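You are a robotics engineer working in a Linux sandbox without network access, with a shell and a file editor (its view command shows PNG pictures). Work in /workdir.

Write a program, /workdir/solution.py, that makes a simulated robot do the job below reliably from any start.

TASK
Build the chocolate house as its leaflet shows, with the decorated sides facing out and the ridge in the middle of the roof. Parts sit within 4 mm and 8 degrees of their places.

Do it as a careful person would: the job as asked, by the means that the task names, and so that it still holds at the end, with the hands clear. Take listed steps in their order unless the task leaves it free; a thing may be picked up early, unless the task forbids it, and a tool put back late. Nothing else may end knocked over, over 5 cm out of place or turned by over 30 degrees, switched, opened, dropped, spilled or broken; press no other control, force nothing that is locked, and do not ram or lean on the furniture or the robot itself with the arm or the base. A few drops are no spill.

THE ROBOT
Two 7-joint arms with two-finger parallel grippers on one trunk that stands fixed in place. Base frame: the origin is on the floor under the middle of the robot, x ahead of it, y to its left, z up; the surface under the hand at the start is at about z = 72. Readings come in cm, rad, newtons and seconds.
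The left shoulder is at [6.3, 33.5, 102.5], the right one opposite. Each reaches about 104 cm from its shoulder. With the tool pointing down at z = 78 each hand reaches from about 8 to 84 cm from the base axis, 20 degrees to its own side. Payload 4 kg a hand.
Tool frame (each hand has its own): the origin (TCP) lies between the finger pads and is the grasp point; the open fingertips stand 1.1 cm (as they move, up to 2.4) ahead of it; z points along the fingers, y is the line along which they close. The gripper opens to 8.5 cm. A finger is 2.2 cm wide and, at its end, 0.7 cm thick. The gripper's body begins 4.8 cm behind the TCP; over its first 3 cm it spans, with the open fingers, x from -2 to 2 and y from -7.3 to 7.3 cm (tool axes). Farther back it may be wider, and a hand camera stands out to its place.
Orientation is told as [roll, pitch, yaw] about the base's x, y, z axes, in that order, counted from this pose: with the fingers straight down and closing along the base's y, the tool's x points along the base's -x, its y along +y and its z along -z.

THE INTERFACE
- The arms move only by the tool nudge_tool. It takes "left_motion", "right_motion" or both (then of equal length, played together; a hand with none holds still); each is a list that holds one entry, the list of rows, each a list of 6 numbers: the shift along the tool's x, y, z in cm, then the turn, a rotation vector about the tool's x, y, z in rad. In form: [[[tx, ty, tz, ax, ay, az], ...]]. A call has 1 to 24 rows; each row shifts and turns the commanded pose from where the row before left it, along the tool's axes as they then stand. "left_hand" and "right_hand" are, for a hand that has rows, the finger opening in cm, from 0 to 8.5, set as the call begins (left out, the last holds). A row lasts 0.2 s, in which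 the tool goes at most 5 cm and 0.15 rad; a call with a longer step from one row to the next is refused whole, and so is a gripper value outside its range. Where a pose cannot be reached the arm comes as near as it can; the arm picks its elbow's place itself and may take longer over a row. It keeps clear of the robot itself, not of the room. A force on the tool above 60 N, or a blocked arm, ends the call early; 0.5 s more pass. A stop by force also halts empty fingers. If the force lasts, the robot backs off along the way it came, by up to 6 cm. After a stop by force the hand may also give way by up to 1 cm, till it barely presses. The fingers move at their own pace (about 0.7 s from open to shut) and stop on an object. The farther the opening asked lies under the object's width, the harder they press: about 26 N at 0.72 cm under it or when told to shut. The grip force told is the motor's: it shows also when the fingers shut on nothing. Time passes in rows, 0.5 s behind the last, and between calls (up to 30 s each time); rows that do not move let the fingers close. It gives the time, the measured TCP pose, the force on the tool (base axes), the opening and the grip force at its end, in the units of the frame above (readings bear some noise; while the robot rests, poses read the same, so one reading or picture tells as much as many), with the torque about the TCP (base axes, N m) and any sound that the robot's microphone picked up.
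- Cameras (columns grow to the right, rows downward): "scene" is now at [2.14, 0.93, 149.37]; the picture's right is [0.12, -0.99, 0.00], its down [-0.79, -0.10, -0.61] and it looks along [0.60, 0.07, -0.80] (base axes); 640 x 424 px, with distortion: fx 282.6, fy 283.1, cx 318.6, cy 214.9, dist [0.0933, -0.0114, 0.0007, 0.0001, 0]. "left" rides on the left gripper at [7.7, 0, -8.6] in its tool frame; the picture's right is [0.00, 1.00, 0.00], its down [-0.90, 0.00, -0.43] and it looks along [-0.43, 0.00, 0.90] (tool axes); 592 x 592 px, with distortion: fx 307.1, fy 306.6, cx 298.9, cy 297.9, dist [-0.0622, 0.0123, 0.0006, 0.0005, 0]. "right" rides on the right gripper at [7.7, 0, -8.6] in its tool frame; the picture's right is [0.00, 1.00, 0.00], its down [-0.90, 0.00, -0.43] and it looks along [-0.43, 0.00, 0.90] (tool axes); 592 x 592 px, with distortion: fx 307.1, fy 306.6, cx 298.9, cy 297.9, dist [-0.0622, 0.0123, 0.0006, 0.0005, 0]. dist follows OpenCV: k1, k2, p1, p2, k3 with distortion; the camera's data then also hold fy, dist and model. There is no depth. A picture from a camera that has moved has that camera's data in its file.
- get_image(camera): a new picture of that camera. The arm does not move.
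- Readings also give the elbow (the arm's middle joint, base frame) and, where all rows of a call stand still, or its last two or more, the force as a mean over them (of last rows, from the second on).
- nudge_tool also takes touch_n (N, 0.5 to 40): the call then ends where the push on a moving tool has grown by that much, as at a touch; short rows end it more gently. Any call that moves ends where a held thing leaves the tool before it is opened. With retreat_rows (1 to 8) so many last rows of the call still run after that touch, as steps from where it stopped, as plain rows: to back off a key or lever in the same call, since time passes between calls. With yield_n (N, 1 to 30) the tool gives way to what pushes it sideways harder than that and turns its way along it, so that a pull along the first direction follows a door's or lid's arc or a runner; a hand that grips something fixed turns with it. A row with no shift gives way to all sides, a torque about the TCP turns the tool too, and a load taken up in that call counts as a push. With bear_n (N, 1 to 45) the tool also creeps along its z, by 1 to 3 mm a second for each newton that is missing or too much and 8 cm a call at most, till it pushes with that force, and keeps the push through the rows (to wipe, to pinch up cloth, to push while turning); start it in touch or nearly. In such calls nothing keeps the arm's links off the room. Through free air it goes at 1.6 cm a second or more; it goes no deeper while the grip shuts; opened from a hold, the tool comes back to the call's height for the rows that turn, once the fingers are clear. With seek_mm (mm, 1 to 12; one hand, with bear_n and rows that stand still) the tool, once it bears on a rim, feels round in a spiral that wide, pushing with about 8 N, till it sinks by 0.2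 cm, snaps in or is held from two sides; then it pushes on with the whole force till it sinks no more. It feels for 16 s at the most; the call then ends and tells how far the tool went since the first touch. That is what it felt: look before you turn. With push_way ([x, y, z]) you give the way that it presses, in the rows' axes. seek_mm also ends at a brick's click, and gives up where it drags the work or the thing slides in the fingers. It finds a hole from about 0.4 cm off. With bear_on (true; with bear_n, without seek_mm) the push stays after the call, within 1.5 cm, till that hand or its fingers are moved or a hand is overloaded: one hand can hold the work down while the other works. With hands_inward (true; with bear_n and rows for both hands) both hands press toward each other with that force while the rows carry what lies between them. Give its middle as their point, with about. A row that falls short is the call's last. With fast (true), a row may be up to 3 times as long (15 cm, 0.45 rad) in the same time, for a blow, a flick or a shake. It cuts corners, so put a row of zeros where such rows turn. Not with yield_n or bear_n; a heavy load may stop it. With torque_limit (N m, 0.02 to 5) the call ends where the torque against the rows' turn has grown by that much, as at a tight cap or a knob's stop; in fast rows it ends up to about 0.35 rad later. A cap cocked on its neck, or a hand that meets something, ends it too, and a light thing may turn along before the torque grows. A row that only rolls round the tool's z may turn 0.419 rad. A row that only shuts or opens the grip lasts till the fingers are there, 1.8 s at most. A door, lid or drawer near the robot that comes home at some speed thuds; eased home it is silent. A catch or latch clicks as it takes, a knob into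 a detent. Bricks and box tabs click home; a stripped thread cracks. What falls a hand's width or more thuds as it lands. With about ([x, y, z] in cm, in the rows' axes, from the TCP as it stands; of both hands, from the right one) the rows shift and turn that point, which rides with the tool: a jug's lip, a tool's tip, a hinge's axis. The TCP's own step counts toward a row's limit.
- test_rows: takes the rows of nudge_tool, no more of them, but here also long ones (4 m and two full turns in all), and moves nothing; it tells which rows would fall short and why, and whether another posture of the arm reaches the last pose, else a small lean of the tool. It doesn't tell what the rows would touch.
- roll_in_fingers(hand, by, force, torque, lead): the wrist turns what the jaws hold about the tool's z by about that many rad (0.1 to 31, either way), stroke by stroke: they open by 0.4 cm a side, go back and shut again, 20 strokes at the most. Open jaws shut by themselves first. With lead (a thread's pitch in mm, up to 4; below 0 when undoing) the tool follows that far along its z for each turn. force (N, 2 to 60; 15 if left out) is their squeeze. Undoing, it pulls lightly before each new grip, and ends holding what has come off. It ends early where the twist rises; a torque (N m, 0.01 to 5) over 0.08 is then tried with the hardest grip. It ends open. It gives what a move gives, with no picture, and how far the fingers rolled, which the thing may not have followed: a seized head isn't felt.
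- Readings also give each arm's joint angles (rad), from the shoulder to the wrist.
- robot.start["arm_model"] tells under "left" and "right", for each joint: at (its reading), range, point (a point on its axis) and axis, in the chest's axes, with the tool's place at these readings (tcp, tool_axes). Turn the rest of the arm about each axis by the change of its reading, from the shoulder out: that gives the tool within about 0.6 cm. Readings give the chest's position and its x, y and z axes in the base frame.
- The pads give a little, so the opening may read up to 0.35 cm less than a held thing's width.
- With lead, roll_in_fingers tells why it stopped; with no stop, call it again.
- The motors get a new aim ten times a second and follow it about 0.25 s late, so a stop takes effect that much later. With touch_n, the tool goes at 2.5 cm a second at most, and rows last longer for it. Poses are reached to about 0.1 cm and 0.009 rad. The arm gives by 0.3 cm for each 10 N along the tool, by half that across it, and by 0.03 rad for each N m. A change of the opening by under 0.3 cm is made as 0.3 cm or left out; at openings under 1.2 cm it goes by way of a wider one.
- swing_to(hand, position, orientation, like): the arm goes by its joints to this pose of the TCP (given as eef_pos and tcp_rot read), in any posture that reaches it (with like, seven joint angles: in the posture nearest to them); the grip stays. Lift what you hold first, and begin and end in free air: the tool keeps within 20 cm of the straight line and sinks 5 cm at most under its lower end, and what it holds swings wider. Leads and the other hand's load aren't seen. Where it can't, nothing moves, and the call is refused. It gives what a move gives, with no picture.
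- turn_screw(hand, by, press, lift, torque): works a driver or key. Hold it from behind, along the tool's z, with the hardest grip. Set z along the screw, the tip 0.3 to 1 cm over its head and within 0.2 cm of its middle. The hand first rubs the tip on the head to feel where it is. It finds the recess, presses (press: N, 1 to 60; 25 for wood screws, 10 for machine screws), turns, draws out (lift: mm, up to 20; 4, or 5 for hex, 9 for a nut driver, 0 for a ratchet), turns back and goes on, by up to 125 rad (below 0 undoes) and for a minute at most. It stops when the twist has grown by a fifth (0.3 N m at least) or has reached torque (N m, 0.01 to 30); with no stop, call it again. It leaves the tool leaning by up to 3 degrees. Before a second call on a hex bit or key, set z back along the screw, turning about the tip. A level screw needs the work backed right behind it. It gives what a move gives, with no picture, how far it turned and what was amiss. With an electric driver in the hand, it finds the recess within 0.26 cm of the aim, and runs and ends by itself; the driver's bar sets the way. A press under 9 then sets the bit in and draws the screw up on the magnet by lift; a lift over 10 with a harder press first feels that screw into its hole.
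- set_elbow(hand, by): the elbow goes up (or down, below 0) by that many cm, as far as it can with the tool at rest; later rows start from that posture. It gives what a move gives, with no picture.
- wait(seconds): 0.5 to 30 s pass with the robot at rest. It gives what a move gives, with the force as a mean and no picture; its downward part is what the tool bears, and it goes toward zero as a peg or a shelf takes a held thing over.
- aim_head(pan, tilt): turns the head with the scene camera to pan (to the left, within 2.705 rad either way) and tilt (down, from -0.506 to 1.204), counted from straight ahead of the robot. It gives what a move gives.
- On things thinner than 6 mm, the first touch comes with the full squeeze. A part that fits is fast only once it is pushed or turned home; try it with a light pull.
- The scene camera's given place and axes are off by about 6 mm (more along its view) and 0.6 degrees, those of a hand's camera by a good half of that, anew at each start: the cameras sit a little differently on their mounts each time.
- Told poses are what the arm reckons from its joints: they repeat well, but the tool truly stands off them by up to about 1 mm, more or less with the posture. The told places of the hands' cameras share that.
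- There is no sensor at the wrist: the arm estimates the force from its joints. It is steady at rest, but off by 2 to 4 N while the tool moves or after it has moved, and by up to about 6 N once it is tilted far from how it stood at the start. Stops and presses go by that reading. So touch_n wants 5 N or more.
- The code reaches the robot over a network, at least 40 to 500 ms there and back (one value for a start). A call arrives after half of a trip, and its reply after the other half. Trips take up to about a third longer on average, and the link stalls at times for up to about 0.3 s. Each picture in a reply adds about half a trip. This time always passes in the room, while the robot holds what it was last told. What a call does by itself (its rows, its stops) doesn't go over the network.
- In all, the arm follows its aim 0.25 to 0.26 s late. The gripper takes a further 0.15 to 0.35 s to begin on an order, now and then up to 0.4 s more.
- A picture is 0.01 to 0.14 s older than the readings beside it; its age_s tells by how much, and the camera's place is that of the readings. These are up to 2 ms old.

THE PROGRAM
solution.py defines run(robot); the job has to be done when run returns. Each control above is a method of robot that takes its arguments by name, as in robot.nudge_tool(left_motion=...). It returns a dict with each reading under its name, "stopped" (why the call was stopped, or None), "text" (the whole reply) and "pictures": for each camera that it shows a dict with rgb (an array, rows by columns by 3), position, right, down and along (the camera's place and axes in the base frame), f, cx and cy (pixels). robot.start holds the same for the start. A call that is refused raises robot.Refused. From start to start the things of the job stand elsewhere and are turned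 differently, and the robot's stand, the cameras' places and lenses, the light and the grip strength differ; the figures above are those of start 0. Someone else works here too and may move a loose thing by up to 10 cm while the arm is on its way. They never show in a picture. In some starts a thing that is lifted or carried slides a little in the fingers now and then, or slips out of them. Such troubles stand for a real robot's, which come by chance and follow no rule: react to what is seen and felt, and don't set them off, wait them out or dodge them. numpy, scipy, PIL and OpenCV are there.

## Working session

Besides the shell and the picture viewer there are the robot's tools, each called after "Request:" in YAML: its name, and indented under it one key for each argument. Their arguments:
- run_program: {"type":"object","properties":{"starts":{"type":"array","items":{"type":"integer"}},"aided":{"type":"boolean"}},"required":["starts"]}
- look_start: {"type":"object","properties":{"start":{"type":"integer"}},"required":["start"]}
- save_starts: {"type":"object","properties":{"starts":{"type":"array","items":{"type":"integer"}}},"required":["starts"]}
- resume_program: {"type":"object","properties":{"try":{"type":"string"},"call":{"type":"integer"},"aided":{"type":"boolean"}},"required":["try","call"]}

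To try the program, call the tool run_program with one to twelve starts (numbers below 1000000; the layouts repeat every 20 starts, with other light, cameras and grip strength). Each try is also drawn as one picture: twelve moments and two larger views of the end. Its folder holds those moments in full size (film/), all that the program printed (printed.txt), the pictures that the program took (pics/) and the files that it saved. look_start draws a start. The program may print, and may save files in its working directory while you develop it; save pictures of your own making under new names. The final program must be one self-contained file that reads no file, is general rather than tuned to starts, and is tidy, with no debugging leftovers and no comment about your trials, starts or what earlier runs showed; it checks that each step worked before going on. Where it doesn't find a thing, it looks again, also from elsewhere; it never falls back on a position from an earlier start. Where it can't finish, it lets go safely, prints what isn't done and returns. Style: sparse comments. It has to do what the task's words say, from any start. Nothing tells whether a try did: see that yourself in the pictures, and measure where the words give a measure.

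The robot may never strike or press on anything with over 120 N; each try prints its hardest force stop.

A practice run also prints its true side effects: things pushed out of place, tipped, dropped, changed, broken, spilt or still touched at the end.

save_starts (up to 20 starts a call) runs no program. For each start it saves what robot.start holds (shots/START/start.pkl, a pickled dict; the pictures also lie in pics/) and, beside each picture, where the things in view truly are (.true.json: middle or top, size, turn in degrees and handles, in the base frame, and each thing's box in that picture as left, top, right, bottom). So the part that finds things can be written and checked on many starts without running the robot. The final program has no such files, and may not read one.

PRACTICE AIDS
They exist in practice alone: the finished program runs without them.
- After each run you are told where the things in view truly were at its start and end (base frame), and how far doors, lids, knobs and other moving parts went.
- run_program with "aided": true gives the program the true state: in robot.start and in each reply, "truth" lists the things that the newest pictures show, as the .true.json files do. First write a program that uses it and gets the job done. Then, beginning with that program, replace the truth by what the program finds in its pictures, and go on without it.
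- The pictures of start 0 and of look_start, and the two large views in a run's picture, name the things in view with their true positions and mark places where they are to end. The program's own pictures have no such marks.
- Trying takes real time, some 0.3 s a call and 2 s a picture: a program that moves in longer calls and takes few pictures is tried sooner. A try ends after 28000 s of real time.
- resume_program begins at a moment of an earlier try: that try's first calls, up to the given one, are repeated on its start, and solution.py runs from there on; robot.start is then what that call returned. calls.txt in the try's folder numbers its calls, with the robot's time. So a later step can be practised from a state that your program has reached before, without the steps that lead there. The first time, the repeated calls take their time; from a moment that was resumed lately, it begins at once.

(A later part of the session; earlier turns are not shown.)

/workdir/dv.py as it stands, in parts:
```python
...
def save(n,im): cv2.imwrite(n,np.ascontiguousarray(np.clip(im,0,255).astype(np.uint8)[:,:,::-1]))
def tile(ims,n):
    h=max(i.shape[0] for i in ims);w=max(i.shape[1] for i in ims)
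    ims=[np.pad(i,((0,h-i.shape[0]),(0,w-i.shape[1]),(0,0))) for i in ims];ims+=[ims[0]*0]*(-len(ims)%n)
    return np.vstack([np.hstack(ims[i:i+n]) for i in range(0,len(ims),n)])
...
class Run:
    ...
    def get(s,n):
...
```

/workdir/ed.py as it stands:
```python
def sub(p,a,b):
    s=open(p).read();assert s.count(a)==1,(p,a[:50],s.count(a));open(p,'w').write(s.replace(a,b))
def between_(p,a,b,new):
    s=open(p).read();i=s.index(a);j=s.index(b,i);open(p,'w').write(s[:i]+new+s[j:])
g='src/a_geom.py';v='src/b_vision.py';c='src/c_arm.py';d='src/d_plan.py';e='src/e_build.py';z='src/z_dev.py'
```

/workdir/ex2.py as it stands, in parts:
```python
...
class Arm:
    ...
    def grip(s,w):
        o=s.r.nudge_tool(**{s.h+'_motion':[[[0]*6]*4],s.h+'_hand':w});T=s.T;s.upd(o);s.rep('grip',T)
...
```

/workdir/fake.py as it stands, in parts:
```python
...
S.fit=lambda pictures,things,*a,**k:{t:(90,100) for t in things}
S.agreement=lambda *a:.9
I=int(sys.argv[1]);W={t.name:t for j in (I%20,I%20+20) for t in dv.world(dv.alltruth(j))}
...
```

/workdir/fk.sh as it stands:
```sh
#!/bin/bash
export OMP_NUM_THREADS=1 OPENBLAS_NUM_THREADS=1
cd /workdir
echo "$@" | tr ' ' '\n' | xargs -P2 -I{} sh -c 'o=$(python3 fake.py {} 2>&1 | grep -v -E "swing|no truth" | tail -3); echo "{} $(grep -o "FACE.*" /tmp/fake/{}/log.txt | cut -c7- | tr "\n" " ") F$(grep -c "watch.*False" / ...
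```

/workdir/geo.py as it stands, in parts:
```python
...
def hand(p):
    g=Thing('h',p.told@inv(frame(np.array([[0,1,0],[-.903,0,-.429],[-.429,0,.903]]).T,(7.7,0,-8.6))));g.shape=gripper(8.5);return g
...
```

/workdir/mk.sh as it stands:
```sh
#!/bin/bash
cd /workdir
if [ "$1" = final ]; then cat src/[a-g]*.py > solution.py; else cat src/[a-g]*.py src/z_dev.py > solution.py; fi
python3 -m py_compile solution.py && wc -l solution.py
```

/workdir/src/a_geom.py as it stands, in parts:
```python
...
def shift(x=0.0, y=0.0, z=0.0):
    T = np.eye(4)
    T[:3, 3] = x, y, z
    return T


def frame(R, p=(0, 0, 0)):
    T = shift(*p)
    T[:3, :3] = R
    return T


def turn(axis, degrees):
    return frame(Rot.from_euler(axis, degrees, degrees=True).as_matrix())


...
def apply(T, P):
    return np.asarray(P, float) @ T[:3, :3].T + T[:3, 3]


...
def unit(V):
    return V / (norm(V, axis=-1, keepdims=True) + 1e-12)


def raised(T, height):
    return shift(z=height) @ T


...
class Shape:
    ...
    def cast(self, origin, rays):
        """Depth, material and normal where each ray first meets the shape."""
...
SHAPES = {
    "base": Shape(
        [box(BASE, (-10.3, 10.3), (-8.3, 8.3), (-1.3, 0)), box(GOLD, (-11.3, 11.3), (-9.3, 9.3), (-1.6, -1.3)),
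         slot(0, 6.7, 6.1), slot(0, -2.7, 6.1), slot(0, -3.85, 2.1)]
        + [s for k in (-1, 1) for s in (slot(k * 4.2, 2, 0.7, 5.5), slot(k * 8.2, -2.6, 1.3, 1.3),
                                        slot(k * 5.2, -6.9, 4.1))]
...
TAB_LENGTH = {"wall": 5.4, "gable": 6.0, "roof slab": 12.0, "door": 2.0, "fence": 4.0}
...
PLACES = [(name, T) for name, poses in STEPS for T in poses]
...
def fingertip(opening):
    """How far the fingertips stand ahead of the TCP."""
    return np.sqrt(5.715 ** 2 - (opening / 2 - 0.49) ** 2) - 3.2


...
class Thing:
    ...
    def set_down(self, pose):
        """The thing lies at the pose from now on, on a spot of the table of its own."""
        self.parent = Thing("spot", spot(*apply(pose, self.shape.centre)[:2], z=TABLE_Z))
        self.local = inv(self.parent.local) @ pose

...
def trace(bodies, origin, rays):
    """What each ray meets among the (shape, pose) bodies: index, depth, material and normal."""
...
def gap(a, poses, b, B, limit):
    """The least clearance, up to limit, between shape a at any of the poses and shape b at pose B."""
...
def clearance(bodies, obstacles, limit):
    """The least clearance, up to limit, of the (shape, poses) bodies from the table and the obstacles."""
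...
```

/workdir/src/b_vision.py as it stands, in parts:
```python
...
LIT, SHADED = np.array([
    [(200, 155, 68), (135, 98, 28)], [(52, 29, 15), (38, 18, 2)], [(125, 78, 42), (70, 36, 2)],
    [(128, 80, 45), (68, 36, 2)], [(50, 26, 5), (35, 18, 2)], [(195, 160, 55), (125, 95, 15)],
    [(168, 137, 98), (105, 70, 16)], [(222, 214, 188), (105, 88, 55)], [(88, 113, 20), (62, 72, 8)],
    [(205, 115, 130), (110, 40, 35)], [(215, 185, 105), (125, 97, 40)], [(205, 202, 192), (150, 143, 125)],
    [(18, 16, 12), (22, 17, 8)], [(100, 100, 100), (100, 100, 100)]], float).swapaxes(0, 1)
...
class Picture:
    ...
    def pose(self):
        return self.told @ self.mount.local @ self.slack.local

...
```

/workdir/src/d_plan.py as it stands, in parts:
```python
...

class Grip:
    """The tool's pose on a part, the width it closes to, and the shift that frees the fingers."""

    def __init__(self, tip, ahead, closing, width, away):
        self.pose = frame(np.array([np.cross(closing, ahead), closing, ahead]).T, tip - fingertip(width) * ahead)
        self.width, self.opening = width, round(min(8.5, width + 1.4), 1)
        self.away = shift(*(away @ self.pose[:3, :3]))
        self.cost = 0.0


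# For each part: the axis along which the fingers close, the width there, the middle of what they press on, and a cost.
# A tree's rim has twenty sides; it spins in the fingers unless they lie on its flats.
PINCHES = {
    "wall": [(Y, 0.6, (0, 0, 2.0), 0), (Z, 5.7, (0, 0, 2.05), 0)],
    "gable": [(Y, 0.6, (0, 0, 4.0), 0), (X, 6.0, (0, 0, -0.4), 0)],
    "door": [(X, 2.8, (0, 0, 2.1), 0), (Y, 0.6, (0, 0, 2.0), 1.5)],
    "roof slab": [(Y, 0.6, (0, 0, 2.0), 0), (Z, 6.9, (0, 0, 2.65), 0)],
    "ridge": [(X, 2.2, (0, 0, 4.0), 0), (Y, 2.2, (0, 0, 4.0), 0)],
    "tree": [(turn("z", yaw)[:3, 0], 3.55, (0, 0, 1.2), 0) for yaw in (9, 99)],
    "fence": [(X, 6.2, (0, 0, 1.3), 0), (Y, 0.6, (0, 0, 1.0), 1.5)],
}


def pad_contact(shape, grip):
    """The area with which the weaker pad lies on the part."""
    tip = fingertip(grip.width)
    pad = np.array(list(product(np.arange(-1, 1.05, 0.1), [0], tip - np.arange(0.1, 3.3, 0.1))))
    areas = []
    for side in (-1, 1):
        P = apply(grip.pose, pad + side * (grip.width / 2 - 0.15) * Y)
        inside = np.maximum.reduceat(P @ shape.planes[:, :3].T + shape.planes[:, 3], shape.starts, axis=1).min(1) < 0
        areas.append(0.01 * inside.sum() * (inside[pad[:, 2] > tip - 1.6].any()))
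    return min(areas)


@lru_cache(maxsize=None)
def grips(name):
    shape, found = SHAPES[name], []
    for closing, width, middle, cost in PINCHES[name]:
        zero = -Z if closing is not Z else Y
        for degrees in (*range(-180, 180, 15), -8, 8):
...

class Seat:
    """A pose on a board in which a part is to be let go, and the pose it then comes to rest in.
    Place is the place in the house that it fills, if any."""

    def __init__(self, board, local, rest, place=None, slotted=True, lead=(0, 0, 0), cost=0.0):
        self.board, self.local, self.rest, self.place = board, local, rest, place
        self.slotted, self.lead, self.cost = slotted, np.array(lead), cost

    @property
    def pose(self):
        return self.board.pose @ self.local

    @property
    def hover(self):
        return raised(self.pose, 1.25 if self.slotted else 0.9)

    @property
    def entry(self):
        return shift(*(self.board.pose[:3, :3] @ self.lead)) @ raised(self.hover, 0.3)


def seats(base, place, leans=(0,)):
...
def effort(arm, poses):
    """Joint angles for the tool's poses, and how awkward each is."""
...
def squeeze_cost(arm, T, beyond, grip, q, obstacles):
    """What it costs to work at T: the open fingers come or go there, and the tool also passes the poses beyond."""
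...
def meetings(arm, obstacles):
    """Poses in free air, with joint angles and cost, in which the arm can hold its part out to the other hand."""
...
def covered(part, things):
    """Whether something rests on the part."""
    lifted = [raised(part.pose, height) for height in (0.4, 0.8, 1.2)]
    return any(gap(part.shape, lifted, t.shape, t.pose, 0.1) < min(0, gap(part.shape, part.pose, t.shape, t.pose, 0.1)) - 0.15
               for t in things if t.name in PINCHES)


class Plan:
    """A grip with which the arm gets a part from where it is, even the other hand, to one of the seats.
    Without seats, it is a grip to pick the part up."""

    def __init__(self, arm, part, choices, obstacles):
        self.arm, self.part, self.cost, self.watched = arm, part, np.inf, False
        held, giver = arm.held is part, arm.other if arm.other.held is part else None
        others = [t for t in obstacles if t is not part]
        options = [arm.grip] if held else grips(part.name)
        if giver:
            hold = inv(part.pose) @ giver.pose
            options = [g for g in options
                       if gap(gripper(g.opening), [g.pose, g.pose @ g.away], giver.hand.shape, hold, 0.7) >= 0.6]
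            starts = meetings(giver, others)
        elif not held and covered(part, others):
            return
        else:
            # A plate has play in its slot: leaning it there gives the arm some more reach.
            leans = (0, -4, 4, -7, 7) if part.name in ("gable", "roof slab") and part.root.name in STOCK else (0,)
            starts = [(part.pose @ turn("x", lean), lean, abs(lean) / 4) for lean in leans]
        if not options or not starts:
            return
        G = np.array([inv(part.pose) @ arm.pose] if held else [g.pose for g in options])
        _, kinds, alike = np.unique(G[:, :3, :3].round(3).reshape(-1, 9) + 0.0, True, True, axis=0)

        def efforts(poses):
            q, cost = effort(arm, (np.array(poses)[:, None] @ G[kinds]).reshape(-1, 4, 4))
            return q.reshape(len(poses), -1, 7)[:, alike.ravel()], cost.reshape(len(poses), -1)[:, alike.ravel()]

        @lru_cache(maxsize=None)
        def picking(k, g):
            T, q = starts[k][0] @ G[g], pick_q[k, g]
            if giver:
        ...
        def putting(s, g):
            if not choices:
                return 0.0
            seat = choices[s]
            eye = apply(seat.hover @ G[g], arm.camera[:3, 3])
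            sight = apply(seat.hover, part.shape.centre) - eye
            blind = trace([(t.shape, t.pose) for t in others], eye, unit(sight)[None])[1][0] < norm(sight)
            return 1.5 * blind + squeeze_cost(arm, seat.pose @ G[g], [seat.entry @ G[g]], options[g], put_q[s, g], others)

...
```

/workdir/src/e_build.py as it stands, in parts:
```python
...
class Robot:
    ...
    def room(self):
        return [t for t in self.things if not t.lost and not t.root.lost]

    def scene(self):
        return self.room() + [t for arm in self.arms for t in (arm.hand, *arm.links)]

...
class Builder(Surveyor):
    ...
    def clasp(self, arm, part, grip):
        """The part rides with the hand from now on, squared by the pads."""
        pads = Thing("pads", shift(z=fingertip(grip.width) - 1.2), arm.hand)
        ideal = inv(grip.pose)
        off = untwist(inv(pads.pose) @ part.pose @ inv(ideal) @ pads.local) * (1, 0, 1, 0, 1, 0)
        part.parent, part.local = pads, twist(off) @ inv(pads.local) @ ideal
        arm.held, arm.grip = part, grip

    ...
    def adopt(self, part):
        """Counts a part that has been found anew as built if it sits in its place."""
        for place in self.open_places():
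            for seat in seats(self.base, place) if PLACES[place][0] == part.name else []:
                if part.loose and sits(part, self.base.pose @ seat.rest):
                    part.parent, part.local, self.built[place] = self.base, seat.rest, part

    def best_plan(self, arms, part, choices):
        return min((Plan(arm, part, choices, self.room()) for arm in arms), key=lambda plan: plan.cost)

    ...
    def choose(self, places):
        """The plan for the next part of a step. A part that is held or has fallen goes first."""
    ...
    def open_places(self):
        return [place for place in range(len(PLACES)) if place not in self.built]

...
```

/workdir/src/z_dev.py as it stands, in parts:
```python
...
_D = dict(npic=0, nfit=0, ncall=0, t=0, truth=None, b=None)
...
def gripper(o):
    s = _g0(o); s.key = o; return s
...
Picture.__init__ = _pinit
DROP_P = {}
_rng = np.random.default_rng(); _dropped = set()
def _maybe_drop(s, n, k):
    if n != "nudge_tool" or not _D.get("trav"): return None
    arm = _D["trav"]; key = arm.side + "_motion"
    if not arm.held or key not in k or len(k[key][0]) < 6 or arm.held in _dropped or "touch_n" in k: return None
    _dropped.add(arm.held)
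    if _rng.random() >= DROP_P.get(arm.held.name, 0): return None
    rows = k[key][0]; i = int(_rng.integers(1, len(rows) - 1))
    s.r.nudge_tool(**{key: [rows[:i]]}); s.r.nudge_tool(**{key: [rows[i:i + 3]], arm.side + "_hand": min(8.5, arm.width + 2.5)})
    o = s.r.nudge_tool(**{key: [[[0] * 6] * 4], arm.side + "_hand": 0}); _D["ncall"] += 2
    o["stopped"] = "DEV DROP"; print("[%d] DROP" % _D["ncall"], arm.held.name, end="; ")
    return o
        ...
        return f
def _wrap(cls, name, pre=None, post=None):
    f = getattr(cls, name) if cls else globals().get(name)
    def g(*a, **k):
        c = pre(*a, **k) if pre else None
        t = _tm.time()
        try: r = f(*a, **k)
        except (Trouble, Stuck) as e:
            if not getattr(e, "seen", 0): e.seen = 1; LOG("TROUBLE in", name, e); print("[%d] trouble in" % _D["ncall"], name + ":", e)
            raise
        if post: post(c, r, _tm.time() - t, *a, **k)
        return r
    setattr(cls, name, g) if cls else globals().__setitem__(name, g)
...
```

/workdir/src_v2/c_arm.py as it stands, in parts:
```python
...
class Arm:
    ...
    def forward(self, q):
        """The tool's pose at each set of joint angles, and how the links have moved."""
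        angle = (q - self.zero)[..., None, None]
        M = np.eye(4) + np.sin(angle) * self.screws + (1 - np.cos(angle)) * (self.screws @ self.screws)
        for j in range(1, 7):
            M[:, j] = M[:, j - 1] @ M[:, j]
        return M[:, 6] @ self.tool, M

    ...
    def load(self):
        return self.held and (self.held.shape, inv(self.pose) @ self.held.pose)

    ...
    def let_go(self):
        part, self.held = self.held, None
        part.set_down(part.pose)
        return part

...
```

```bash
cd /workdir && export OMP_NUM_THREADS=1 OPENBLAS_NUM_THREADS=1; time python3 drops.py $(seq -f /tmp/fake/%g 0 19) 2>&1 | tail -3
cat > b4.py <<'EOF'
# can the fallen parts be picked up and brought to a seat?
from dv import *
import sys
D=pickle.load(open('drops.pkl','rb'));RUNS={}
def setup(i):
    name,n,pn,T=D[i]
    if name not in RUNS: RUNS[name]=Run(name);RUNS[name].rgb=lambda i:np.zeros((592,592,3),np.float32)
    k=RUNS[name].get(n);b,arm=k['b'],k['arm'];part=arm.let_go();part.set_down(T)
    for a in b.arms:
        a.hand.local,a.joints=a.parked,a.PARKED
        for link,M in zip(a.links,a.forward(a.joints[None])[1][0,[2,4]]): link.local=M
    return b,part
def where(b,part):
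    P=apply(part.pose,part.shape.corners);L=apply(inv(b.base.pose),part.middle)
    if abs(L[0])<4 and abs(L[1]-2)<4.4 and len(b.built)>=3: return 'house'
    n=abs(part.pose[2,1]) if part.name in TAB_LENGTH else 1
    return ('flat' if n>.99 else 'lean' if n>.7 else 'steep')+('T' if P[:,2].min()<72.1 else 'B')
def job(i):
    b,part=setup(i);t=time.time();places=[p for p in b.open_places() if PLACES[p][0]==part.name]
    b.adopt(part)
    if not part.loose: return i,part.name,'home','ok',0
    plan=b.choose(places);res='none' if plan.cost==np.inf else 'direct' if plan.seat else 'hand'
    if res=='none' and covered(part,[t for t in b.room() if t is not part]): res='covered'
    if res=='hand':
        a=plan.arm;a.hand.local=part.pose@plan.grip.pose;a.joints=plan.pick_q;a.hand.shape=gripper(round(plan.grip.width,1));b.clasp(a,part,plan.grip)
        a.hand.local=raised(a.pose,12);p2=b.choose(places)
        if p2.cost==np.inf: res='nohand'
    return i,part.name,where(b,setup(i)[1]),res,time.time()-t
if __name__=='__main__':
    from multiprocessing import Pool
    idx=[i for i in range(len(D)) if (not sys.argv[1:] or D[i][2].split()[-1] in sys.argv[1].split(',')) and i%int((sys.argv+[1,1])[2])==0]
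    with Pool(2) as p: R=p.map(job,idx,4)
    pickle.dump(R,open('b4.pkl','wb'))
    for name in PINCHES:
        r=[x for x in R if x[1]==name]
        if r: print(name,dict(Counter(x[3] for x in r)),'%.0fs'%max(x[4] for x in r),'| bad:',' '.join('%d:%s%s'%(x[0],x[2],'' if x[3]=='none' else '/'+x[3]) for x in r if x[3] in('none','nohand','covered')))
EOF
time python3 b4.py wall,gable,door,slab,ridge,tree,fence 2
```

```text
Counter({'wall': 80, 'gable': 80, 'roof slab': 80, 'tree': 78, 'fence': 76, 'door': 40, 'ridge': 40})
Still running in the background as job /tmp/bash_jobs.1000/1770610dc10f (pid 7510).
real	0m49.822s
user	1m31.556s
sys	0m0.416s
```

```bash
cat /tmp/bash_jobs.1000/1770610dc10f/std{out,err}
```

```text
Counter({'wall': 80, 'gable': 80, 'roof slab': 80, 'tree': 78, 'fence': 76, 'door': 40, 'ridge': 40})
wall {'hand': 32, 'none': 5, 'direct': 3} 7s | bad: 48:flatT 96:leanB 120:leanB 360:flatT 452:leanB
gable {'hand': 28, 'none': 10, 'direct': 2} 2s | bad: 6:leanT 100:flatT 124:leanT 146:leanT 172:flatT 220:leanT 242:leanT 266:leanT 292:leanT 362:leanT
door {'direct': 10, 'none': 5, 'hand': 2, 'nohand': 3} 52s | bad: 54:steepB 150:flatB 246:leanT/nohand 270:leanT 294:leanT 318:flatB/nohand 342:flatT/nohand 390:flatT
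roof slab {'none': 22, 'direct': 15, 'ok': 1, 'hand': 1, 'nohand': 1} 6s | bad: 10:house 12:steepB 36:flatB 56:flatB 82:leanB 128:leanT 130:steepB 152:house 154:steepB 178:leanT 202:leanT 224:steepB 226:steepB 250:steepB 274:steepB 296:house 298:steepB 322:steepB 368:leanT 394:leanT 418:steepB 440:leanT 462:leanT/nohand
ridge {'direct': 20} 1s | bad: 
tree {'direct': 13, 'hand': 16, 'none': 10} 37s | bad: 62:flatT 112:flatT 158:flatB 230:flatT 232:flatT 254:flatB 280:flatB 350:flatT 376:flatT 398:flatT
fence {'direct': 31, 'hand': 5, 'none': 2} 45s | bad: 356:flatB 424:leanT

real	0m49.822s
user	1m31.556s
sys	0m0.416s

real	9m34.699s
user	18m20.639s
sys	0m0.446s
```

```bash
cd /workdir && cat > g22.py <<'EOF'
from b4 import *
def render(scene,P,part=None,az=200,el=50,dist=34,N=250,fov=.42):
    eye=P+dist*np.array([np.cos(np.radians(el))*np.cos(np.radians(az)),np.cos(np.radians(el))*np.sin(np.radians(az)),np.sin(np.radians(el))])
    f=unit(P-eye);r=unit(np.cross(f,Z));dn=np.cross(f,r);u,v=np.meshgrid(*[np.linspace(-fov,fov,N)]*2)
    idx,d,m,n=trace([(t.shape,t.pose) for t in scene],eye,unit(f+u.reshape(-1,1)*r+v.reshape(-1,1)*dn))
    col=(LIT[m]/255)**.6*255
    if part in scene: col[idx==scene.index(part)]=(80,160,255)
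    return (col*(.6+.4*(n@unit(np.array([-.5,.3,.8]))))[:,None]).reshape(N,N,3)
if __name__=='__main__':
    ims=[]
    for i in map(int,sys.argv[1:]):
        b,part=setup(i);im=np.ascontiguousarray(render(b.room(),part.middle,part,N=216));cv2.putText(im,str(i),(3,16),0,.6,(255,255,255),2);ims.append(im)
    save('v/a.png',tile(ims,7))
EOF
python3 g22.py 48 96 120 360 452 6 100 124 146 172 220 242 54 150 270 294 390 10 12 36 56 82 128 130 152 178 224 368 62 112 158 230 254 356 424
```

```text
(no output)
```

View /workdir/v/a.png

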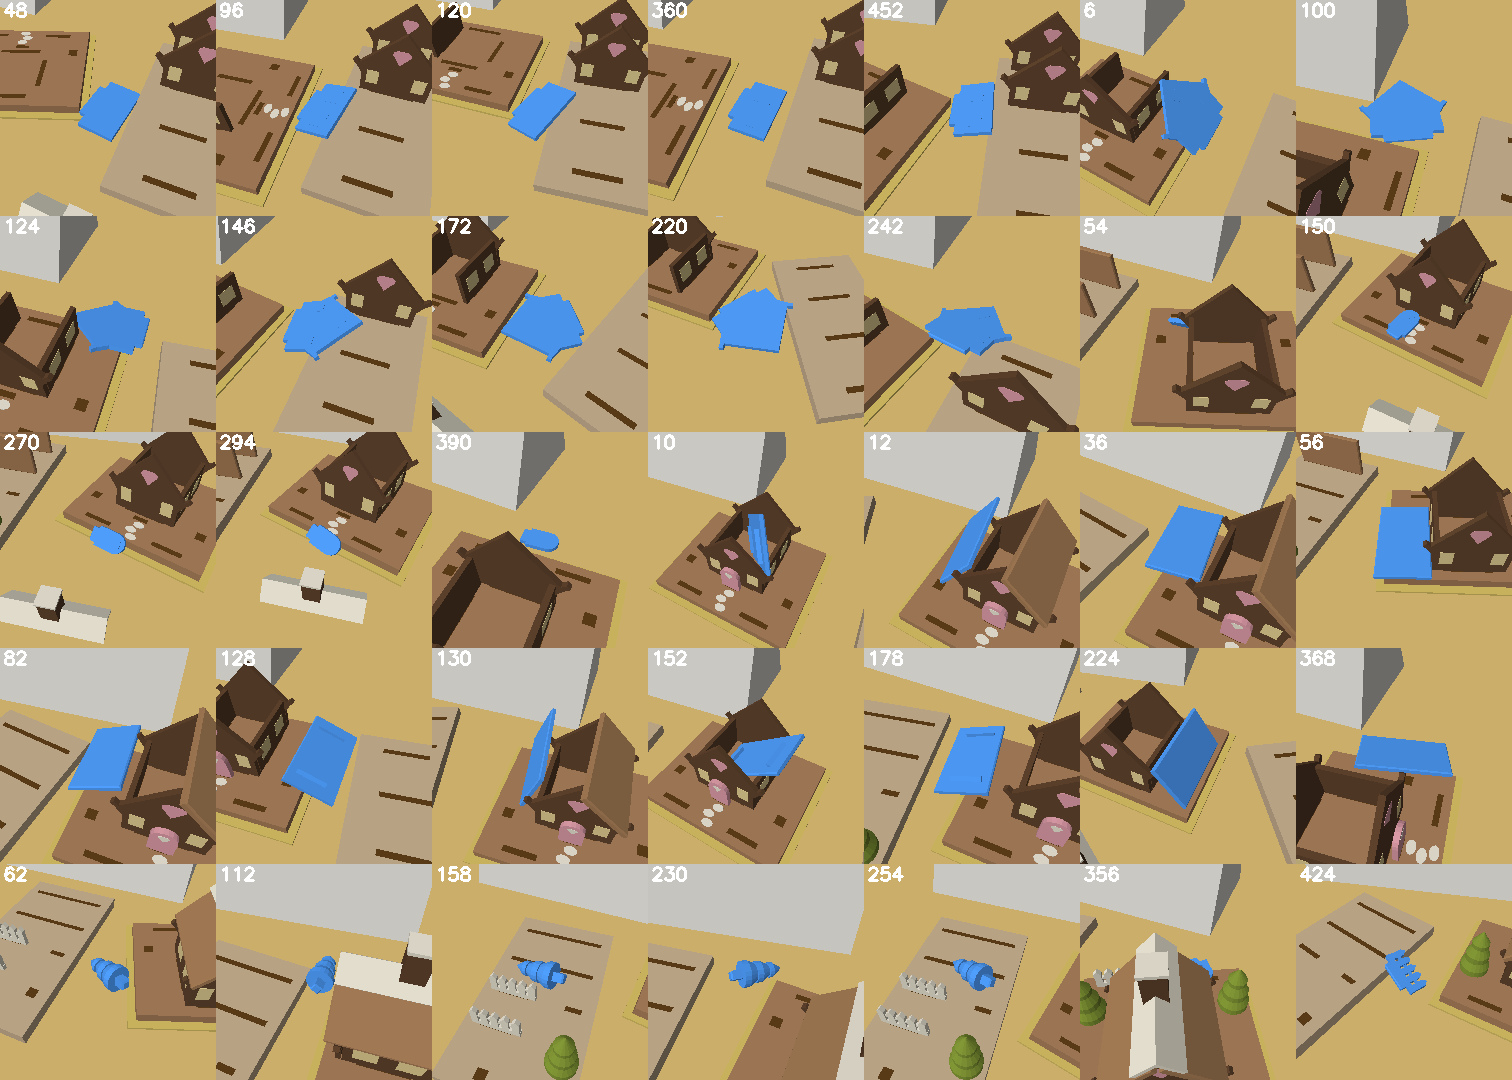

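```bash
cd /workdir && cp -r src src_v3 && cat > e1.py <<'EOF'
from ed import *
between_(d,"class Grip:","class Seat:",'''class Grip:
    """The tool's pose on a part, the width it closes to, and the shift that frees the fingers."""

    def __init__(self, tip, ahead, closing, width, away, play=1.4, cost=0.0):
        self.pose = frame(np.array([np.cross(closing, ahead), closing, ahead]).T, tip - fingertip(width) * ahead)
        self.width, self.opening = width, round(min(8.5, width + play), 1)
        self.away, self.cost = shift(*(away @ self.pose[:3, :3])), cost


# For each part: the axis along which the fingers close, the width there, the middle of what they press on, and a cost.
# A tree's rim has twenty sides; it spins in the fingers unless they lie on its flats.
PINCHES = {
    "wall": [(Y, 0.6, (0, 0, 2.0), 0)],
    "gable": [(Y, 0.6, (0, 0, 4.0), 0)],
    "door": [(X, 2.8, (0, 0, 2.1), 0), (Y, 0.6, (0, 0, 2.0), 1.5)],
    "roof slab": [(Y, 0.6, (0, 0, 2.0), 0)],
    "ridge": [(X, 2.2, (0, 0, 4.0), 0), (Y, 2.2, (0, 0, 4.0), 0)],
    "tree": [(turn("z", yaw)[:3, 0], 3.55, (0, 0, 1.2), 0) for yaw in (9, 99)],
    "fence": [(X, 6.2, (0, 0, 1.3), 0), (Y, 0.6, (0, 0, 1.0), 1.5)],
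}
# More of them for parts that have fallen.
SPARE_PINCHES = {
    "wall": [(Z, 5.7, (0, 0, 2.05), 0), (X, 5.4, (0, 0, -0.3), 2)]
    + [p for k in (-1, 1) for p in ((Z, 5.7, (k * 1.8, 0, 2.05), 0.5), (Z, 4.77, (k * 4.0, 0, 2.52), 1.5),
                                    (Y, 0.6, (k * 2.5, 0, 2.0), 1))],
    "gable": [(X, 6.0, (0, 0, -0.4), 0)]
    + [p for k in (-1, 1) for p in ((unit(k * X - Z), 0.6, (k * 5.4, 0, 4.7), 3), (Y, 0.6, (k * 2.8, 0, 3.0), 1))],
    "door": [(Z, 5.07, (0, 0, 1.73), 1), (X, 2.0, (0, 0, -0.3), 2)],
    "roof slab": [(Z, 6.9, (x, 0, 2.65), abs(x) / 4) for x in (0, -2.5, 2.5, -5, 5)]
    + [(Y, 0.6, (x, 0, z), 1) for x, z in ((-2.5, 2.65), (2.5, 2.65), (0, 5.2), (0, -0.2))],
    "ridge": [(X, 3.85, (0, y, 0.1), 2) for y in (0, -4, 4)],
    "tree": [(turn("z", yaw)[:3, 0], 3.55, (0, 0, 1.2), 0) for yaw in range(27, 180, 18) if yaw != 99],
    "fence": [(Z, 3.7, (x, 0, 1.05), 1.5) for x in (-0.65, 0.65)] + [(X, 4.0, (0, 0, -0.3), 2)],
}


def pad_contact(shape, grip):
    """The area with which the weaker pad lies on the part."""
    tip = fingertip(grip.width)
    pad = np.array(list(product(np.arange(-1, 1.05, 0.1), [0], tip - np.arange(0.05, 3.3, 0.1))))
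    areas = []
    for side in (-1, 1):
        P = apply(grip.pose, pad + side * (grip.width / 2 - 0.15) * Y)
        inside = np.maximum.reduceat(P @ shape.planes[:, :3].T + shape.planes[:, 3], shape.starts, axis=1).min(1) < 0
        areas.append(0.01 * inside.sum() * (inside[pad[:, 2] > tip - 1.6].any()))
    return min(areas)


def tips(name, closing, middle, ahead, cost, fallen):
    """Places for the fingertips when they come to the pinch along ahead, and the way on which they leave."""
    across = np.cross(closing, ahead)
    if closing is Y and name in TAB_LENGTH:
        outline = middle - ahead * (20 - SHAPES[name].cast(middle - 20 * ahead, ahead[None])[0][0])
        depths = (3.0, 2.0, 1.2) if fallen else [1.4 if cost else 3.0] * int(ahead[2] < 0.3)
        return [outline + depth * ahead for depth in depths], (4 + abs(ahead[0])) * Z if ahead[2] < -0.7 else -4.5 * ahead
    places = [middle + a * ahead + b * across for a in (1.3, 0.9, 0.5, 0.2) for b in (0, -0.7, 0.7)]
    if fallen and name in TAB_LENGTH and abs(ahead[1]) > 0.4:
        # For a plate that lies flat, the fingertips' leading corner stops short of its far face.
        places += [middle + np.sign(ahead[1]) * (depth * Y - 1.1 * np.sign(across[1]) * across) + b * np.cross(closing, Y)
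                   for depth in (0.22, 0.1, -0.04) for b in (0, -0.45, 0.45, -0.9, 0.9)]
    return places, 3.5 * Z if ahead[2] < -0.95 else -3.5 * ahead


@lru_cache(maxsize=None)
def grips(name, fallen=False):
    shape, found = SHAPES[name], []
    for closing, width, middle, cost in PINCHES[name] + SPARE_PINCHES[name] * fallen:
        for degrees in (*range(-180, 180, 15), -8, 8):
            ahead = Rot.from_rotvec(np.radians(degrees) * closing).apply(Y if closing[2] else -Z).round(9)
            places, away = tips(name, closing, np.array(middle), ahead, cost, fallen)
            for tip in places:
                grip = Grip(tip, ahead, closing, width, away)
                area = pad_contact(shape, grip)
                if area > 0.17 and gap(gripper(round(width + 0.3, 1)), grip.pose, shape, np.eye(4), 0.2) > 0.1:
                    total = cost + 0.8 / area + 0.3 * abs((tip - middle) @ np.cross(closing, ahead))
                    found += [Grip(tip, ahead, side * closing, width, away, play, total + 2 * (1.4 - play))
                              for side in (-1, 1) for play in (1.4, 0.7)[:1 + fallen]]
    return found


def takeovers(name, hold, hand):
    """The grips from above with which a part can be taken from a hand that stands at hold in the part's frame."""
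    return (g for g in grips(name)
            if g.pose[2, 2] < 0.1 and gap(gripper(g.opening), [g.pose, g.pose @ g.away], hand, hold, 0.6) >= 0.5)


''')
sub(d,"""        options = [arm.grip] if held else grips(part.name)
        if giver:
            hold = inv(part.pose) @ giver.pose
            options = [g for g in options
                       if gap(gripper(g.opening), [g.pose, g.pose @ g.away], giver.hand.shape, hold, 0.7) >= 0.6]
""","""        options = [arm.grip] if held else grips(part.name, part.loose)
        if giver:
            hold = inv(part.pose) @ giver.pose
            options = list(takeovers(part.name, hold, giver.hand.shape))
""")
sub(d,"""            if not choices:
                return 0.0
""","""            if not choices:
                return 0.0 if any(takeovers(part.name, G[g], gripper(options[g].opening))) else np.inf
""")
sub(d,"Without seats, it is a grip to pick the part up.","Without seats, it is a grip to pick the part up and hand it over.")
sub('b4.py',"and i%int((sys.argv+[1,1])[2])==0]","and i%int((sys.argv+[1,1])[2])==0] if not sys.argv[1].isdigit() else list(map(int,sys.argv[1:]))")
sub('b4.py',"R=p.map(job,idx,4)","R=p.map(job,idx,1)")
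EOF
python3 e1.py && export OMP_NUM_THREADS=1 OPENBLAS_NUM_THREADS=1 && python3 -c "
from dv import *
for n in PINCHES:
    t=time.time();print(n,len(grips(n)),len(grips(n,True)),'%.1f'%(time.time()-t))
" && echo 48 96 120 360 452 6 100 124 146 172 220 242 266 292 362 54 150 246 270 294 318 342 390 10 12 36 56 82 128 130 152 154 178 202 224 226 250 274 296 298 322 368 394 418 440 462 62 112 158 230 232 254 280 350 376 398 356 424 > bad.txt && time timeout 560 python3 b4.py $(cat bad.txt)
```

```text
wall 34 7652 3.0
gable 34 1184 2.3
door 658 3760 1.6
roof slab 14 9036 2.6
ridge 816 4540 2.2
tree 1248 12480 6.4
fence 658 2124 2.9
Still running in the background as job /tmp/bash_jobs.1000/99bef4dffa45 (pid 8068).
```

```bash
cd /workdir && kill -- -$(cat /tmp/bash_jobs.1000/99bef4dffa45/pid) 2>/dev/null; cat > e1.py <<'EOF'
from ed import *
sub(d,"def takeovers(",'''def free_grips(part, obstacles):
    """The grips on a loose part for which there is room, the best few from each direction."""
    found, count, pose = [], Counter(), part.pose
    for grip in grips(part.name, True):
        T = pose @ grip.pose
        if T[2, 2] < -0.1 and count[grip.direction] < 6 and all(
                clearance([(gripper(width), T)], obstacles, 0.1) > 0.05 for width in (grip.opening, grip.width)):
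            count[grip.direction] += 1
            found.append(grip)
    return found


def takeovers(''')
sub(d,"""        self.away, self.cost = shift(*(away @ self.pose[:3, :3])), cost
""","""        self.away, self.cost = shift(*(away @ self.pose[:3, :3])), cost
        self.direction = tuple(self.pose[:3, 1:3].round(3).flat)
""")
sub(d,"""(1.4, 0.7)[:1 + fallen]]
    return found
""","""(1.4, 0.7)[:1 + fallen]]
    return sorted(found, key=lambda grip: grip.cost)
""")
sub(d,"""        options = [arm.grip] if held else grips(part.name, part.loose)
""","""        options = [arm.grip] if held else free_grips(part, others) if part.loose else grips(part.name)
""")
sub(d,"""        _, kinds, alike = np.unique(G[:, :3, :3].round(3).reshape(-1, 9) + 0.0, True, True, axis=0)
""","""        _, kinds, alike = np.unique([g.direction for g in options], True, True, axis=0)
""")
sub(d,"self.direction = tuple(self.pose[:3, 1:3].round(3).flat)","self.direction = tuple(self.pose[:3, 1:3].round(3).ravel() + 0.0)")
EOF
python3 e1.py && export OMP_NUM_THREADS=1 OPENBLAS_NUM_THREADS=1 && cat > t2.py <<'EOF'
from b4 import *
import cProfile,pstats,sys
for i in map(int,sys.argv[1:]):
    grips(D[i][2],True)
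    pr=cProfile.Profile();pr.enable();print(job(i));pr.disable()
    import io;s=io.StringIO();pstats.Stats(pr,stream=s).sort_stats('cumtime').print_stats(12);print('\n'.join(l[:50]+l[l.rfind('('):] for l in s.getvalue().split('\n')[7:20]))
EOF
timeout 500 python3 t2.py 246 224
```

```text
(246, 'door', 'leanT', 'nohand', 75.55141544342041)
        2    0.000    0.000   75.550   37.775 e_bu(choose)
301160/43    0.058    0.000   75.542    1.757 {bui}
       70    0.021    0.000   75.537    1.079 d_pl(__init__)
       68    0.066    0.001   66.909    0.984 d_pl(cheapest)
     7576    0.046    0.000   66.840    0.009 d_pl(extra)
   558944    3.613    0.000   57.722    0.000 a_ge(gap)
        3    0.000    0.000   54.422   18.141 e_bu(plan_for)
       90    0.004    0.000   48.698    0.541 e_bu(<genexpr>)
    13802    0.182    0.000   43.608    0.003 d_pl(squeeze_cost)
     7409    0.171    0.000   40.865    0.006 d_pl(putting)
   198456   15.049    0.000   38.965    0.000 a_ge(distance)


(224, 'roof slab', 'steepB', 'none', 11.79264235496521)
        1    0.000    0.000   11.784   11.784 e_bu(choose)
103327/26    0.017    0.000   11.782    0.453 {bui}
       10    0.001    0.000   11.782    1.178 d_pl(__init__)
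        3    0.000    0.000   11.493    3.831 e_bu(best_plan)
        9    0.000    0.000   11.493    1.277 e_bu(<genexpr>)
        6    0.159    0.026   11.332    1.889 d_pl(free_grips)
    30106    0.101    0.000   11.203    0.000 a_ge(clearance)
30633/30071    0.010    0.000   11.163    0.000 {b}
    60120    0.027    0.000   11.160    0.000 d_pl(<genexpr>)
    63769    0.425    0.000   10.829    0.000 a_ge(gap)
    63086    4.024    0.000    8.283    0.000 a_ge(distance)
```

```bash
cd /workdir && sed -i 's/^import sys$/import sys,dv\ndv.spare_seats=lambda *a:[]/' b4.py && export OMP_NUM_THREADS=1 OPENBLAS_NUM_THREADS=1 && time timeout 570 python3 b4.py $(cat bad.txt)
```

```text
wall {'none': 1, 'hand': 3, 'nohand': 1} 9s | bad: 48:flatT 360:flatT/nohand
gable {'hand': 8, 'none': 2} 4s | bad: 100:flatT 172:flatT
door {'nohand': 8} 45s | bad: 54:steepB/nohand 150:flatB/nohand 246:leanT/nohand 270:leanT/nohand 294:leanT/nohand 318:flatB/nohand 342:flatT/nohand 390:flatT/nohand
roof slab {'direct': 13, 'hand': 4, 'none': 6} 22s | bad: 128:leanT 154:steepB 224:steepB 368:leanT 394:leanT 440:leanT
tree {'direct': 4, 'none': 2, 'nohand': 4} 84s | bad: 112:flatT 158:flatB/nohand 230:flatT/nohand 232:flatT/nohand 280:flatB/nohand 376:flatT
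fence {'nohand': 1, 'hand': 1} 14s | bad: 356:flatB/nohand
real	5m14.431s
user	10m7.071s
sys	0m0.350s
```

```bash
cd /workdir && cat > t2.py <<'EOF'
from b4 import *
import sys
for i in map(int,sys.argv[1:]):
    b,part=setup(i);places=[p for p in b.open_places() if PLACES[p][0]==part.name]
    plan=b.best_plan(b.arms,part,[]);a=plan.arm;g=plan.grip
    print(i,part.name,a.side,'cost %.1f'%plan.cost,'tip',apply(g.pose,fingertip(g.width)*Z),'ahead',g.pose[:3,2],'closing',g.pose[:3,1],g.width,g.opening)
    a.hand.local=part.pose@g.pose;a.joints=plan.pick_q;a.hand.shape=gripper(round(g.width,1));b.clasp(a,part,g)
    tk=list(takeovers(part.name,g.pose,a.hand.shape));print('  takeovers',len(tk),sorted({(t.width,*t.pose[:3,2].round(2).tolist()) for t in tk},key=lambda x:x[3])[:8],'meetings',len(meetings(a,[t for t in b.room() if t is not part])))
EOF
OMP_NUM_THREADS=1 python3 t2.py 246 150 342 360 158 230 356
```

```text
246 door left cost 2.8 tip [0.   0.01 2.83] ahead [0.   0.97 0.26] closing [-1. -0. -0.] 2.8 4.2
  takeovers 0 [] meetings 60
150 door left cost 2.8 tip [ 0.   -0.04  1.65] ahead [ 0.  1. -0.] closing [1. 0. 0.] 2.8 4.2
  takeovers 0 [] meetings 60
342 door left cost 3.0 tip [ 0.  -0.1  2.1] ahead [ 0. -1. -0.] closing [-1. -0. -0.] 2.8 4.2
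  takeovers 0 [] meetings 60
360 wall right cost 4.9 tip [1.8  0.22 2.05] ahead [0. 1. 0.] closing [-0. -0. -1.] 5.7 6.4
  takeovers 14 [(0.6, 0.5, 0.0, -0.87), (0.6, 0.71, 0.0, -0.71), (0.6, 0.87, 0.0, -0.5), (0.6, -0.97, 0.0, -0.26), (0.6, 0.97, 0.0, -0.26), (0.6, 1.0, 0.0, -0.0), (0.6, -1.0, 0.0, -0.0)] meetings 60
158 tree left cost 2.4 tip [-0.13  0.06  1.34] ahead [-0.63  0.32  0.71] closing [-0.45 -0.89 -0.  ] 3.55 4.9
  takeovers 0 [] meetings 60
230 tree left cost 1.0 tip [0.2  0.39 1.45] ahead [0.39 0.77 0.5 ] closing [ 0.89 -0.45 -0.  ] 3.55 4.9
  takeovers 0 [] meetings 49
356 fence right cost 3.0 tip [0.   0.04 0.85] ahead [ 0. -1. -0.] closing [1. 0. 0.] 6.2 7.6
  takeovers 14 [(0.6, 0.0, 0.0, -1.0), (0.6, -0.14, 0.0, -0.99), (0.6, 0.14, 0.0, -0.99), (0.6, 0.26, 0.0, -0.97), (0.6, -0.26, 0.0, -0.97), (0.6, -0.5, 0.0, -0.87), (0.6, 0.5, 0.0, -0.87)] meetings 60
```

```bash
cd /workdir && cat > e1.py <<'EOF'
from ed import *
between_(d,"def free_grips(","class Seat:",'''def best_few(name, count, usable):
    """Of all the grips on a part, the best few usable ones for each pinch and direction."""
    found, counts = [], Counter()
    for grip in grips(name, True):
        if counts[grip.direction, grip.pinch] < count and usable(grip):
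            counts[grip.direction, grip.pinch] += 1
            found.append(grip)
    return found


def free_grips(part, obstacles):
    """The grips on a loose part for which there is room."""
    def usable(grip):
        T = part.pose @ grip.pose
        return T[2, 2] < -0.1 and all(clearance([(gripper(w), T)], obstacles, 0.1) > 0.05 for w in (grip.opening, grip.width))

    return best_few(part.name, 3, usable)


@lru_cache(maxsize=None)
def top_grips(name):
    return best_few(name, 3, lambda grip: grip.pose[2, 2] < -0.6 and grip.opening > grip.width + 1)


def takeovers(name, hold, width):
    """The grips with which a part can be taken from a hand that stands at hold in the part's frame."""
    return (g for g in top_grips(name) if gap(gripper(g.opening), [g.pose, g.pose @ g.away], gripper(width), hold, 0.6) >= 0.5)


''')
sub(d,"takeovers(part.name, hold, giver.hand.shape)","takeovers(part.name, hold, giver.grip.width)")
sub(d,"takeovers(part.name, G[g], gripper(options[g].opening))","takeovers(part.name, G[g], options[g].width)")
sub(d,"width, away, play=1.4, cost=0.0):","width, away, play=1.4, cost=0.0, pinch=0):")
sub(d,"self.direction = tuple(self.pose[:3, 1:3].round(3).ravel() + 0.0)","self.direction, self.pinch = tuple(self.pose[:3, 1:3].round(3).ravel() + 0.0), pinch")
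sub(d,"for closing, width, middle, cost in PINCHES[name] + SPARE_PINCHES[name] * fallen:","for k, (closing, width, middle, cost) in enumerate(PINCHES[name] + SPARE_PINCHES[name] * fallen):")
sub(d,"total + 2 * (1.4 - play))","total + 2 * (1.4 - play), k)")
sub(d,'''"door": [(Z, 5.07, (0, 0, 1.73), 1), (X, 2.0, (0, 0, -0.3), 2)],''','''"door": [(X, 2.8, (0, 0, 1.0), 0.3), (Z, 5.07, (0, 0, 1.73), 1), (X, 2.0, (0, 0, -0.3), 2)],''')
sub('t2.py',"g.pose,a.hand.shape","g.pose,g.width")
EOF
python3 e1.py && export OMP_NUM_THREADS=1 OPENBLAS_NUM_THREADS=1 && time timeout 570 python3 b4.py 360 54 150 246 270 294 318 342 390 158 230 232 280 356 62 254
```

```text
wall {'hand': 1} 11s | bad: 
door {'nohand': 8} 22s | bad: 54:steepB/nohand 150:flatB/nohand 246:leanT/nohand 270:leanT/nohand 294:leanT/nohand 318:flatB/nohand 342:flatT/nohand 390:flatT/nohand
tree {'hand': 5, 'direct': 1} 25s | bad: 
fence {'nohand': 1} 18s | bad: 356:flatB/nohand
real	1m54.577s
user	3m39.610s
sys	0m0.236s
```

```bash
cd /workdir && cat >> t2.py <<'EOF'
    a.hand.local=raised(a.pose,12);o=a.other;ch=[s for p in places for s in seats(b.base,p,(0,-3.5,3.5))];others=[t for t in b.room() if t is not part]
    for t in tk[:40:4]:
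        T=ch[0].pose@t.pose;q,c=effort(o,T[None]);print('    ',t.width,apply(t.pose,fingertip(t.width)*Z),t.pose[:3,2],'eff',c,'room',clearance([(gripper(t.width),T),(gripper(t.opening),T)],others,.7),squeeze_cost(o,T,[ch[0].entry@t.pose],t,q[0],others))
EOF
OMP_NUM_THREADS=1 python3 t2.py 246 356
```

```text
246 door left cost 3.5 tip [0.  0.2 1. ] ahead [ 0.  1. -0.] closing [-1. -0. -0.] 2.8 4.2
  takeovers 10 [(0.6, 0.0, 0.0, -1.0), (0.6, -0.14, 0.0, -0.99), (0.6, 0.14, 0.0, -0.99), (0.6, 0.26, 0.0, -0.97), (0.6, -0.26, 0.0, -0.97)] meetings 60
     0.6 [0.   0.   3.05] [ 0.  0. -1.] eff [0.04] room -0.6899635280915308 inf
     0.6 [0.26 0.   2.97] [-0.26  0.   -0.97] eff [0.09] room -0.7214236496115858 inf
     0.6 [0.15 0.   3.04] [-0.14  0.   -0.99] eff [0.04] room -0.6926692589714307 inf
356 fence right cost 3.0 tip [0.   0.04 0.85] ahead [ 0. -1. -0.] closing [1. 0. 0.] 6.2 7.6
  takeovers 42 [(0.6, 0.0, 0.0, -1.0), (0.6, -0.14, 0.0, -0.99), (0.6, 0.14, 0.0, -0.99), (0.6, 0.26, 0.0, -0.97), (0.6, -0.26, 0.0, -0.97), (0.6, -0.5, 0.0, -0.87), (0.6, 0.5, 0.0, -0.87)] meetings 60
     0.6 [ 0.61  0.   -0.05] [ 0.5   0.   -0.87] eff [inf] room -0.5984080981556472 inf
     0.6 [ 0.36  0.   -0.36] [ 0.26  0.   -0.97] eff [inf] room -0.6413154970361896 inf
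     0.6 [ 0.17  0.   -0.24] [ 0.14  0.   -0.99] eff [inf] room -0.39402497727181585 inf
     0.6 [0. 0. 0.] [ 0.  0. -1.] eff [inf] room -0.00300000000000189 inf
     0.6 [-0.11  0.    0.82] [-0.5   0.   -0.87] eff [0.36] room -0.9046585070855917 inf
     0.6 [-0.1   0.    0.61] [-0.26  0.   -0.97] eff [0.09] room -0.5474012483218607 inf
     0.6 [-0.04  0.    0.75] [-0.14  0.   -0.99] eff [0.03] room -0.44654863722841753 inf
     0.6 [-0.29  0.    1.51] [ 0.5   0.   -0.87] eff [inf] room -0.002347269657120954 inf
     0.6 [-0.1   0.    1.38] [ 0.26  0.   -0.97] eff [inf] room -0.009905110213182411 inf
     0.6 [-0.08  0.    1.54] [ 0.14  0.   -0.99] eff [inf] room -0.20288696826264108 inf
```

```bash
cd /workdir && sed -i 's/^dv.spare_seats=lambda \*a:\[\]/SS=spare_seats;dv.spare_seats=lambda *a:[]/; s/        if p2.cost==np.inf: res=.nohand./        if p2.cost==np.inf:\n            dv.spare_seats=SS;res="nohand" if b.choose(places).cost==np.inf else "stage";dv.spare_seats=lambda *a:[]/' b4.py && export OMP_NUM_THREADS=1 OPENBLAS_NUM_THREADS=1 && time timeout 570 python3 b4.py 54 150 246 270 294 318 342 390 356
```

```text
door {'stage': 8} 61s | bad: 
fence {'stage': 1} 44s | bad: 
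real	3m27.480s
user	6m30.911s
sys	0m0.216s
```

```bash
cd /workdir && cat > e1.py <<'EOF'
from ed import *
sub(z,"DROP_P = {}\n_rng = np.random.default_rng(); _dropped = set()","_rng = np.random.default_rng(); _dropped = set(); _said = []\nNDROP = 3\n_w = np.array([.7, .7, 1, 1, 1.5, 1.3, 1.3, 1, 1.2, 1.2, 1, 1]); DROP_AT = set(_rng.choice(12, NDROP, False, _w / _w.sum()))")
sub(z,"if _rng.random() >= DROP_P.get(arm.held.name, 0): return None","if len(_D['b'].built) not in DROP_AT: return None")
sub(z,"""print("[%d] trouble in" % _D["ncall"], name + ":", e)""","""_say("[%d] %s:" % (_D["ncall"], name), str(e))""")
sub(z,"def _wrap(cls,","def _say(a, b):\n    if _said[-1:] == [b]: print('.', end='')\n    elif 'slipped' in b and _D.pop('forced', 0): pass\n    else: print(a, b)\n    _said.append(b)\ndef _wrap(cls,")
sub(z,"""o["stopped"] = "DEV DROP";""","""o["stopped"] = "DEV DROP"; _D["forced"] = 1;""")
EOF
python3 e1.py && ./mk.sh && sed -i 's/^S.agreement=/S.DROP_AT=set();S.agreement=/' fake.py && ./fk.sh 14 16
```

```text
1863 solution.py
14 .86 .77 .63 .50 .79 .96 .62 .73 .78 .24 .21 .39  F1 DEV built 12 calls 364 pics 134 sim 0s real 55s cpu 54s
16 .88 .78 .61 .74 .79 .90 .64 .43 .30 .03 .69 .86  F2 DEV built 12 calls 362 pics 134 sim 0s real 72s cpu 70s
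```

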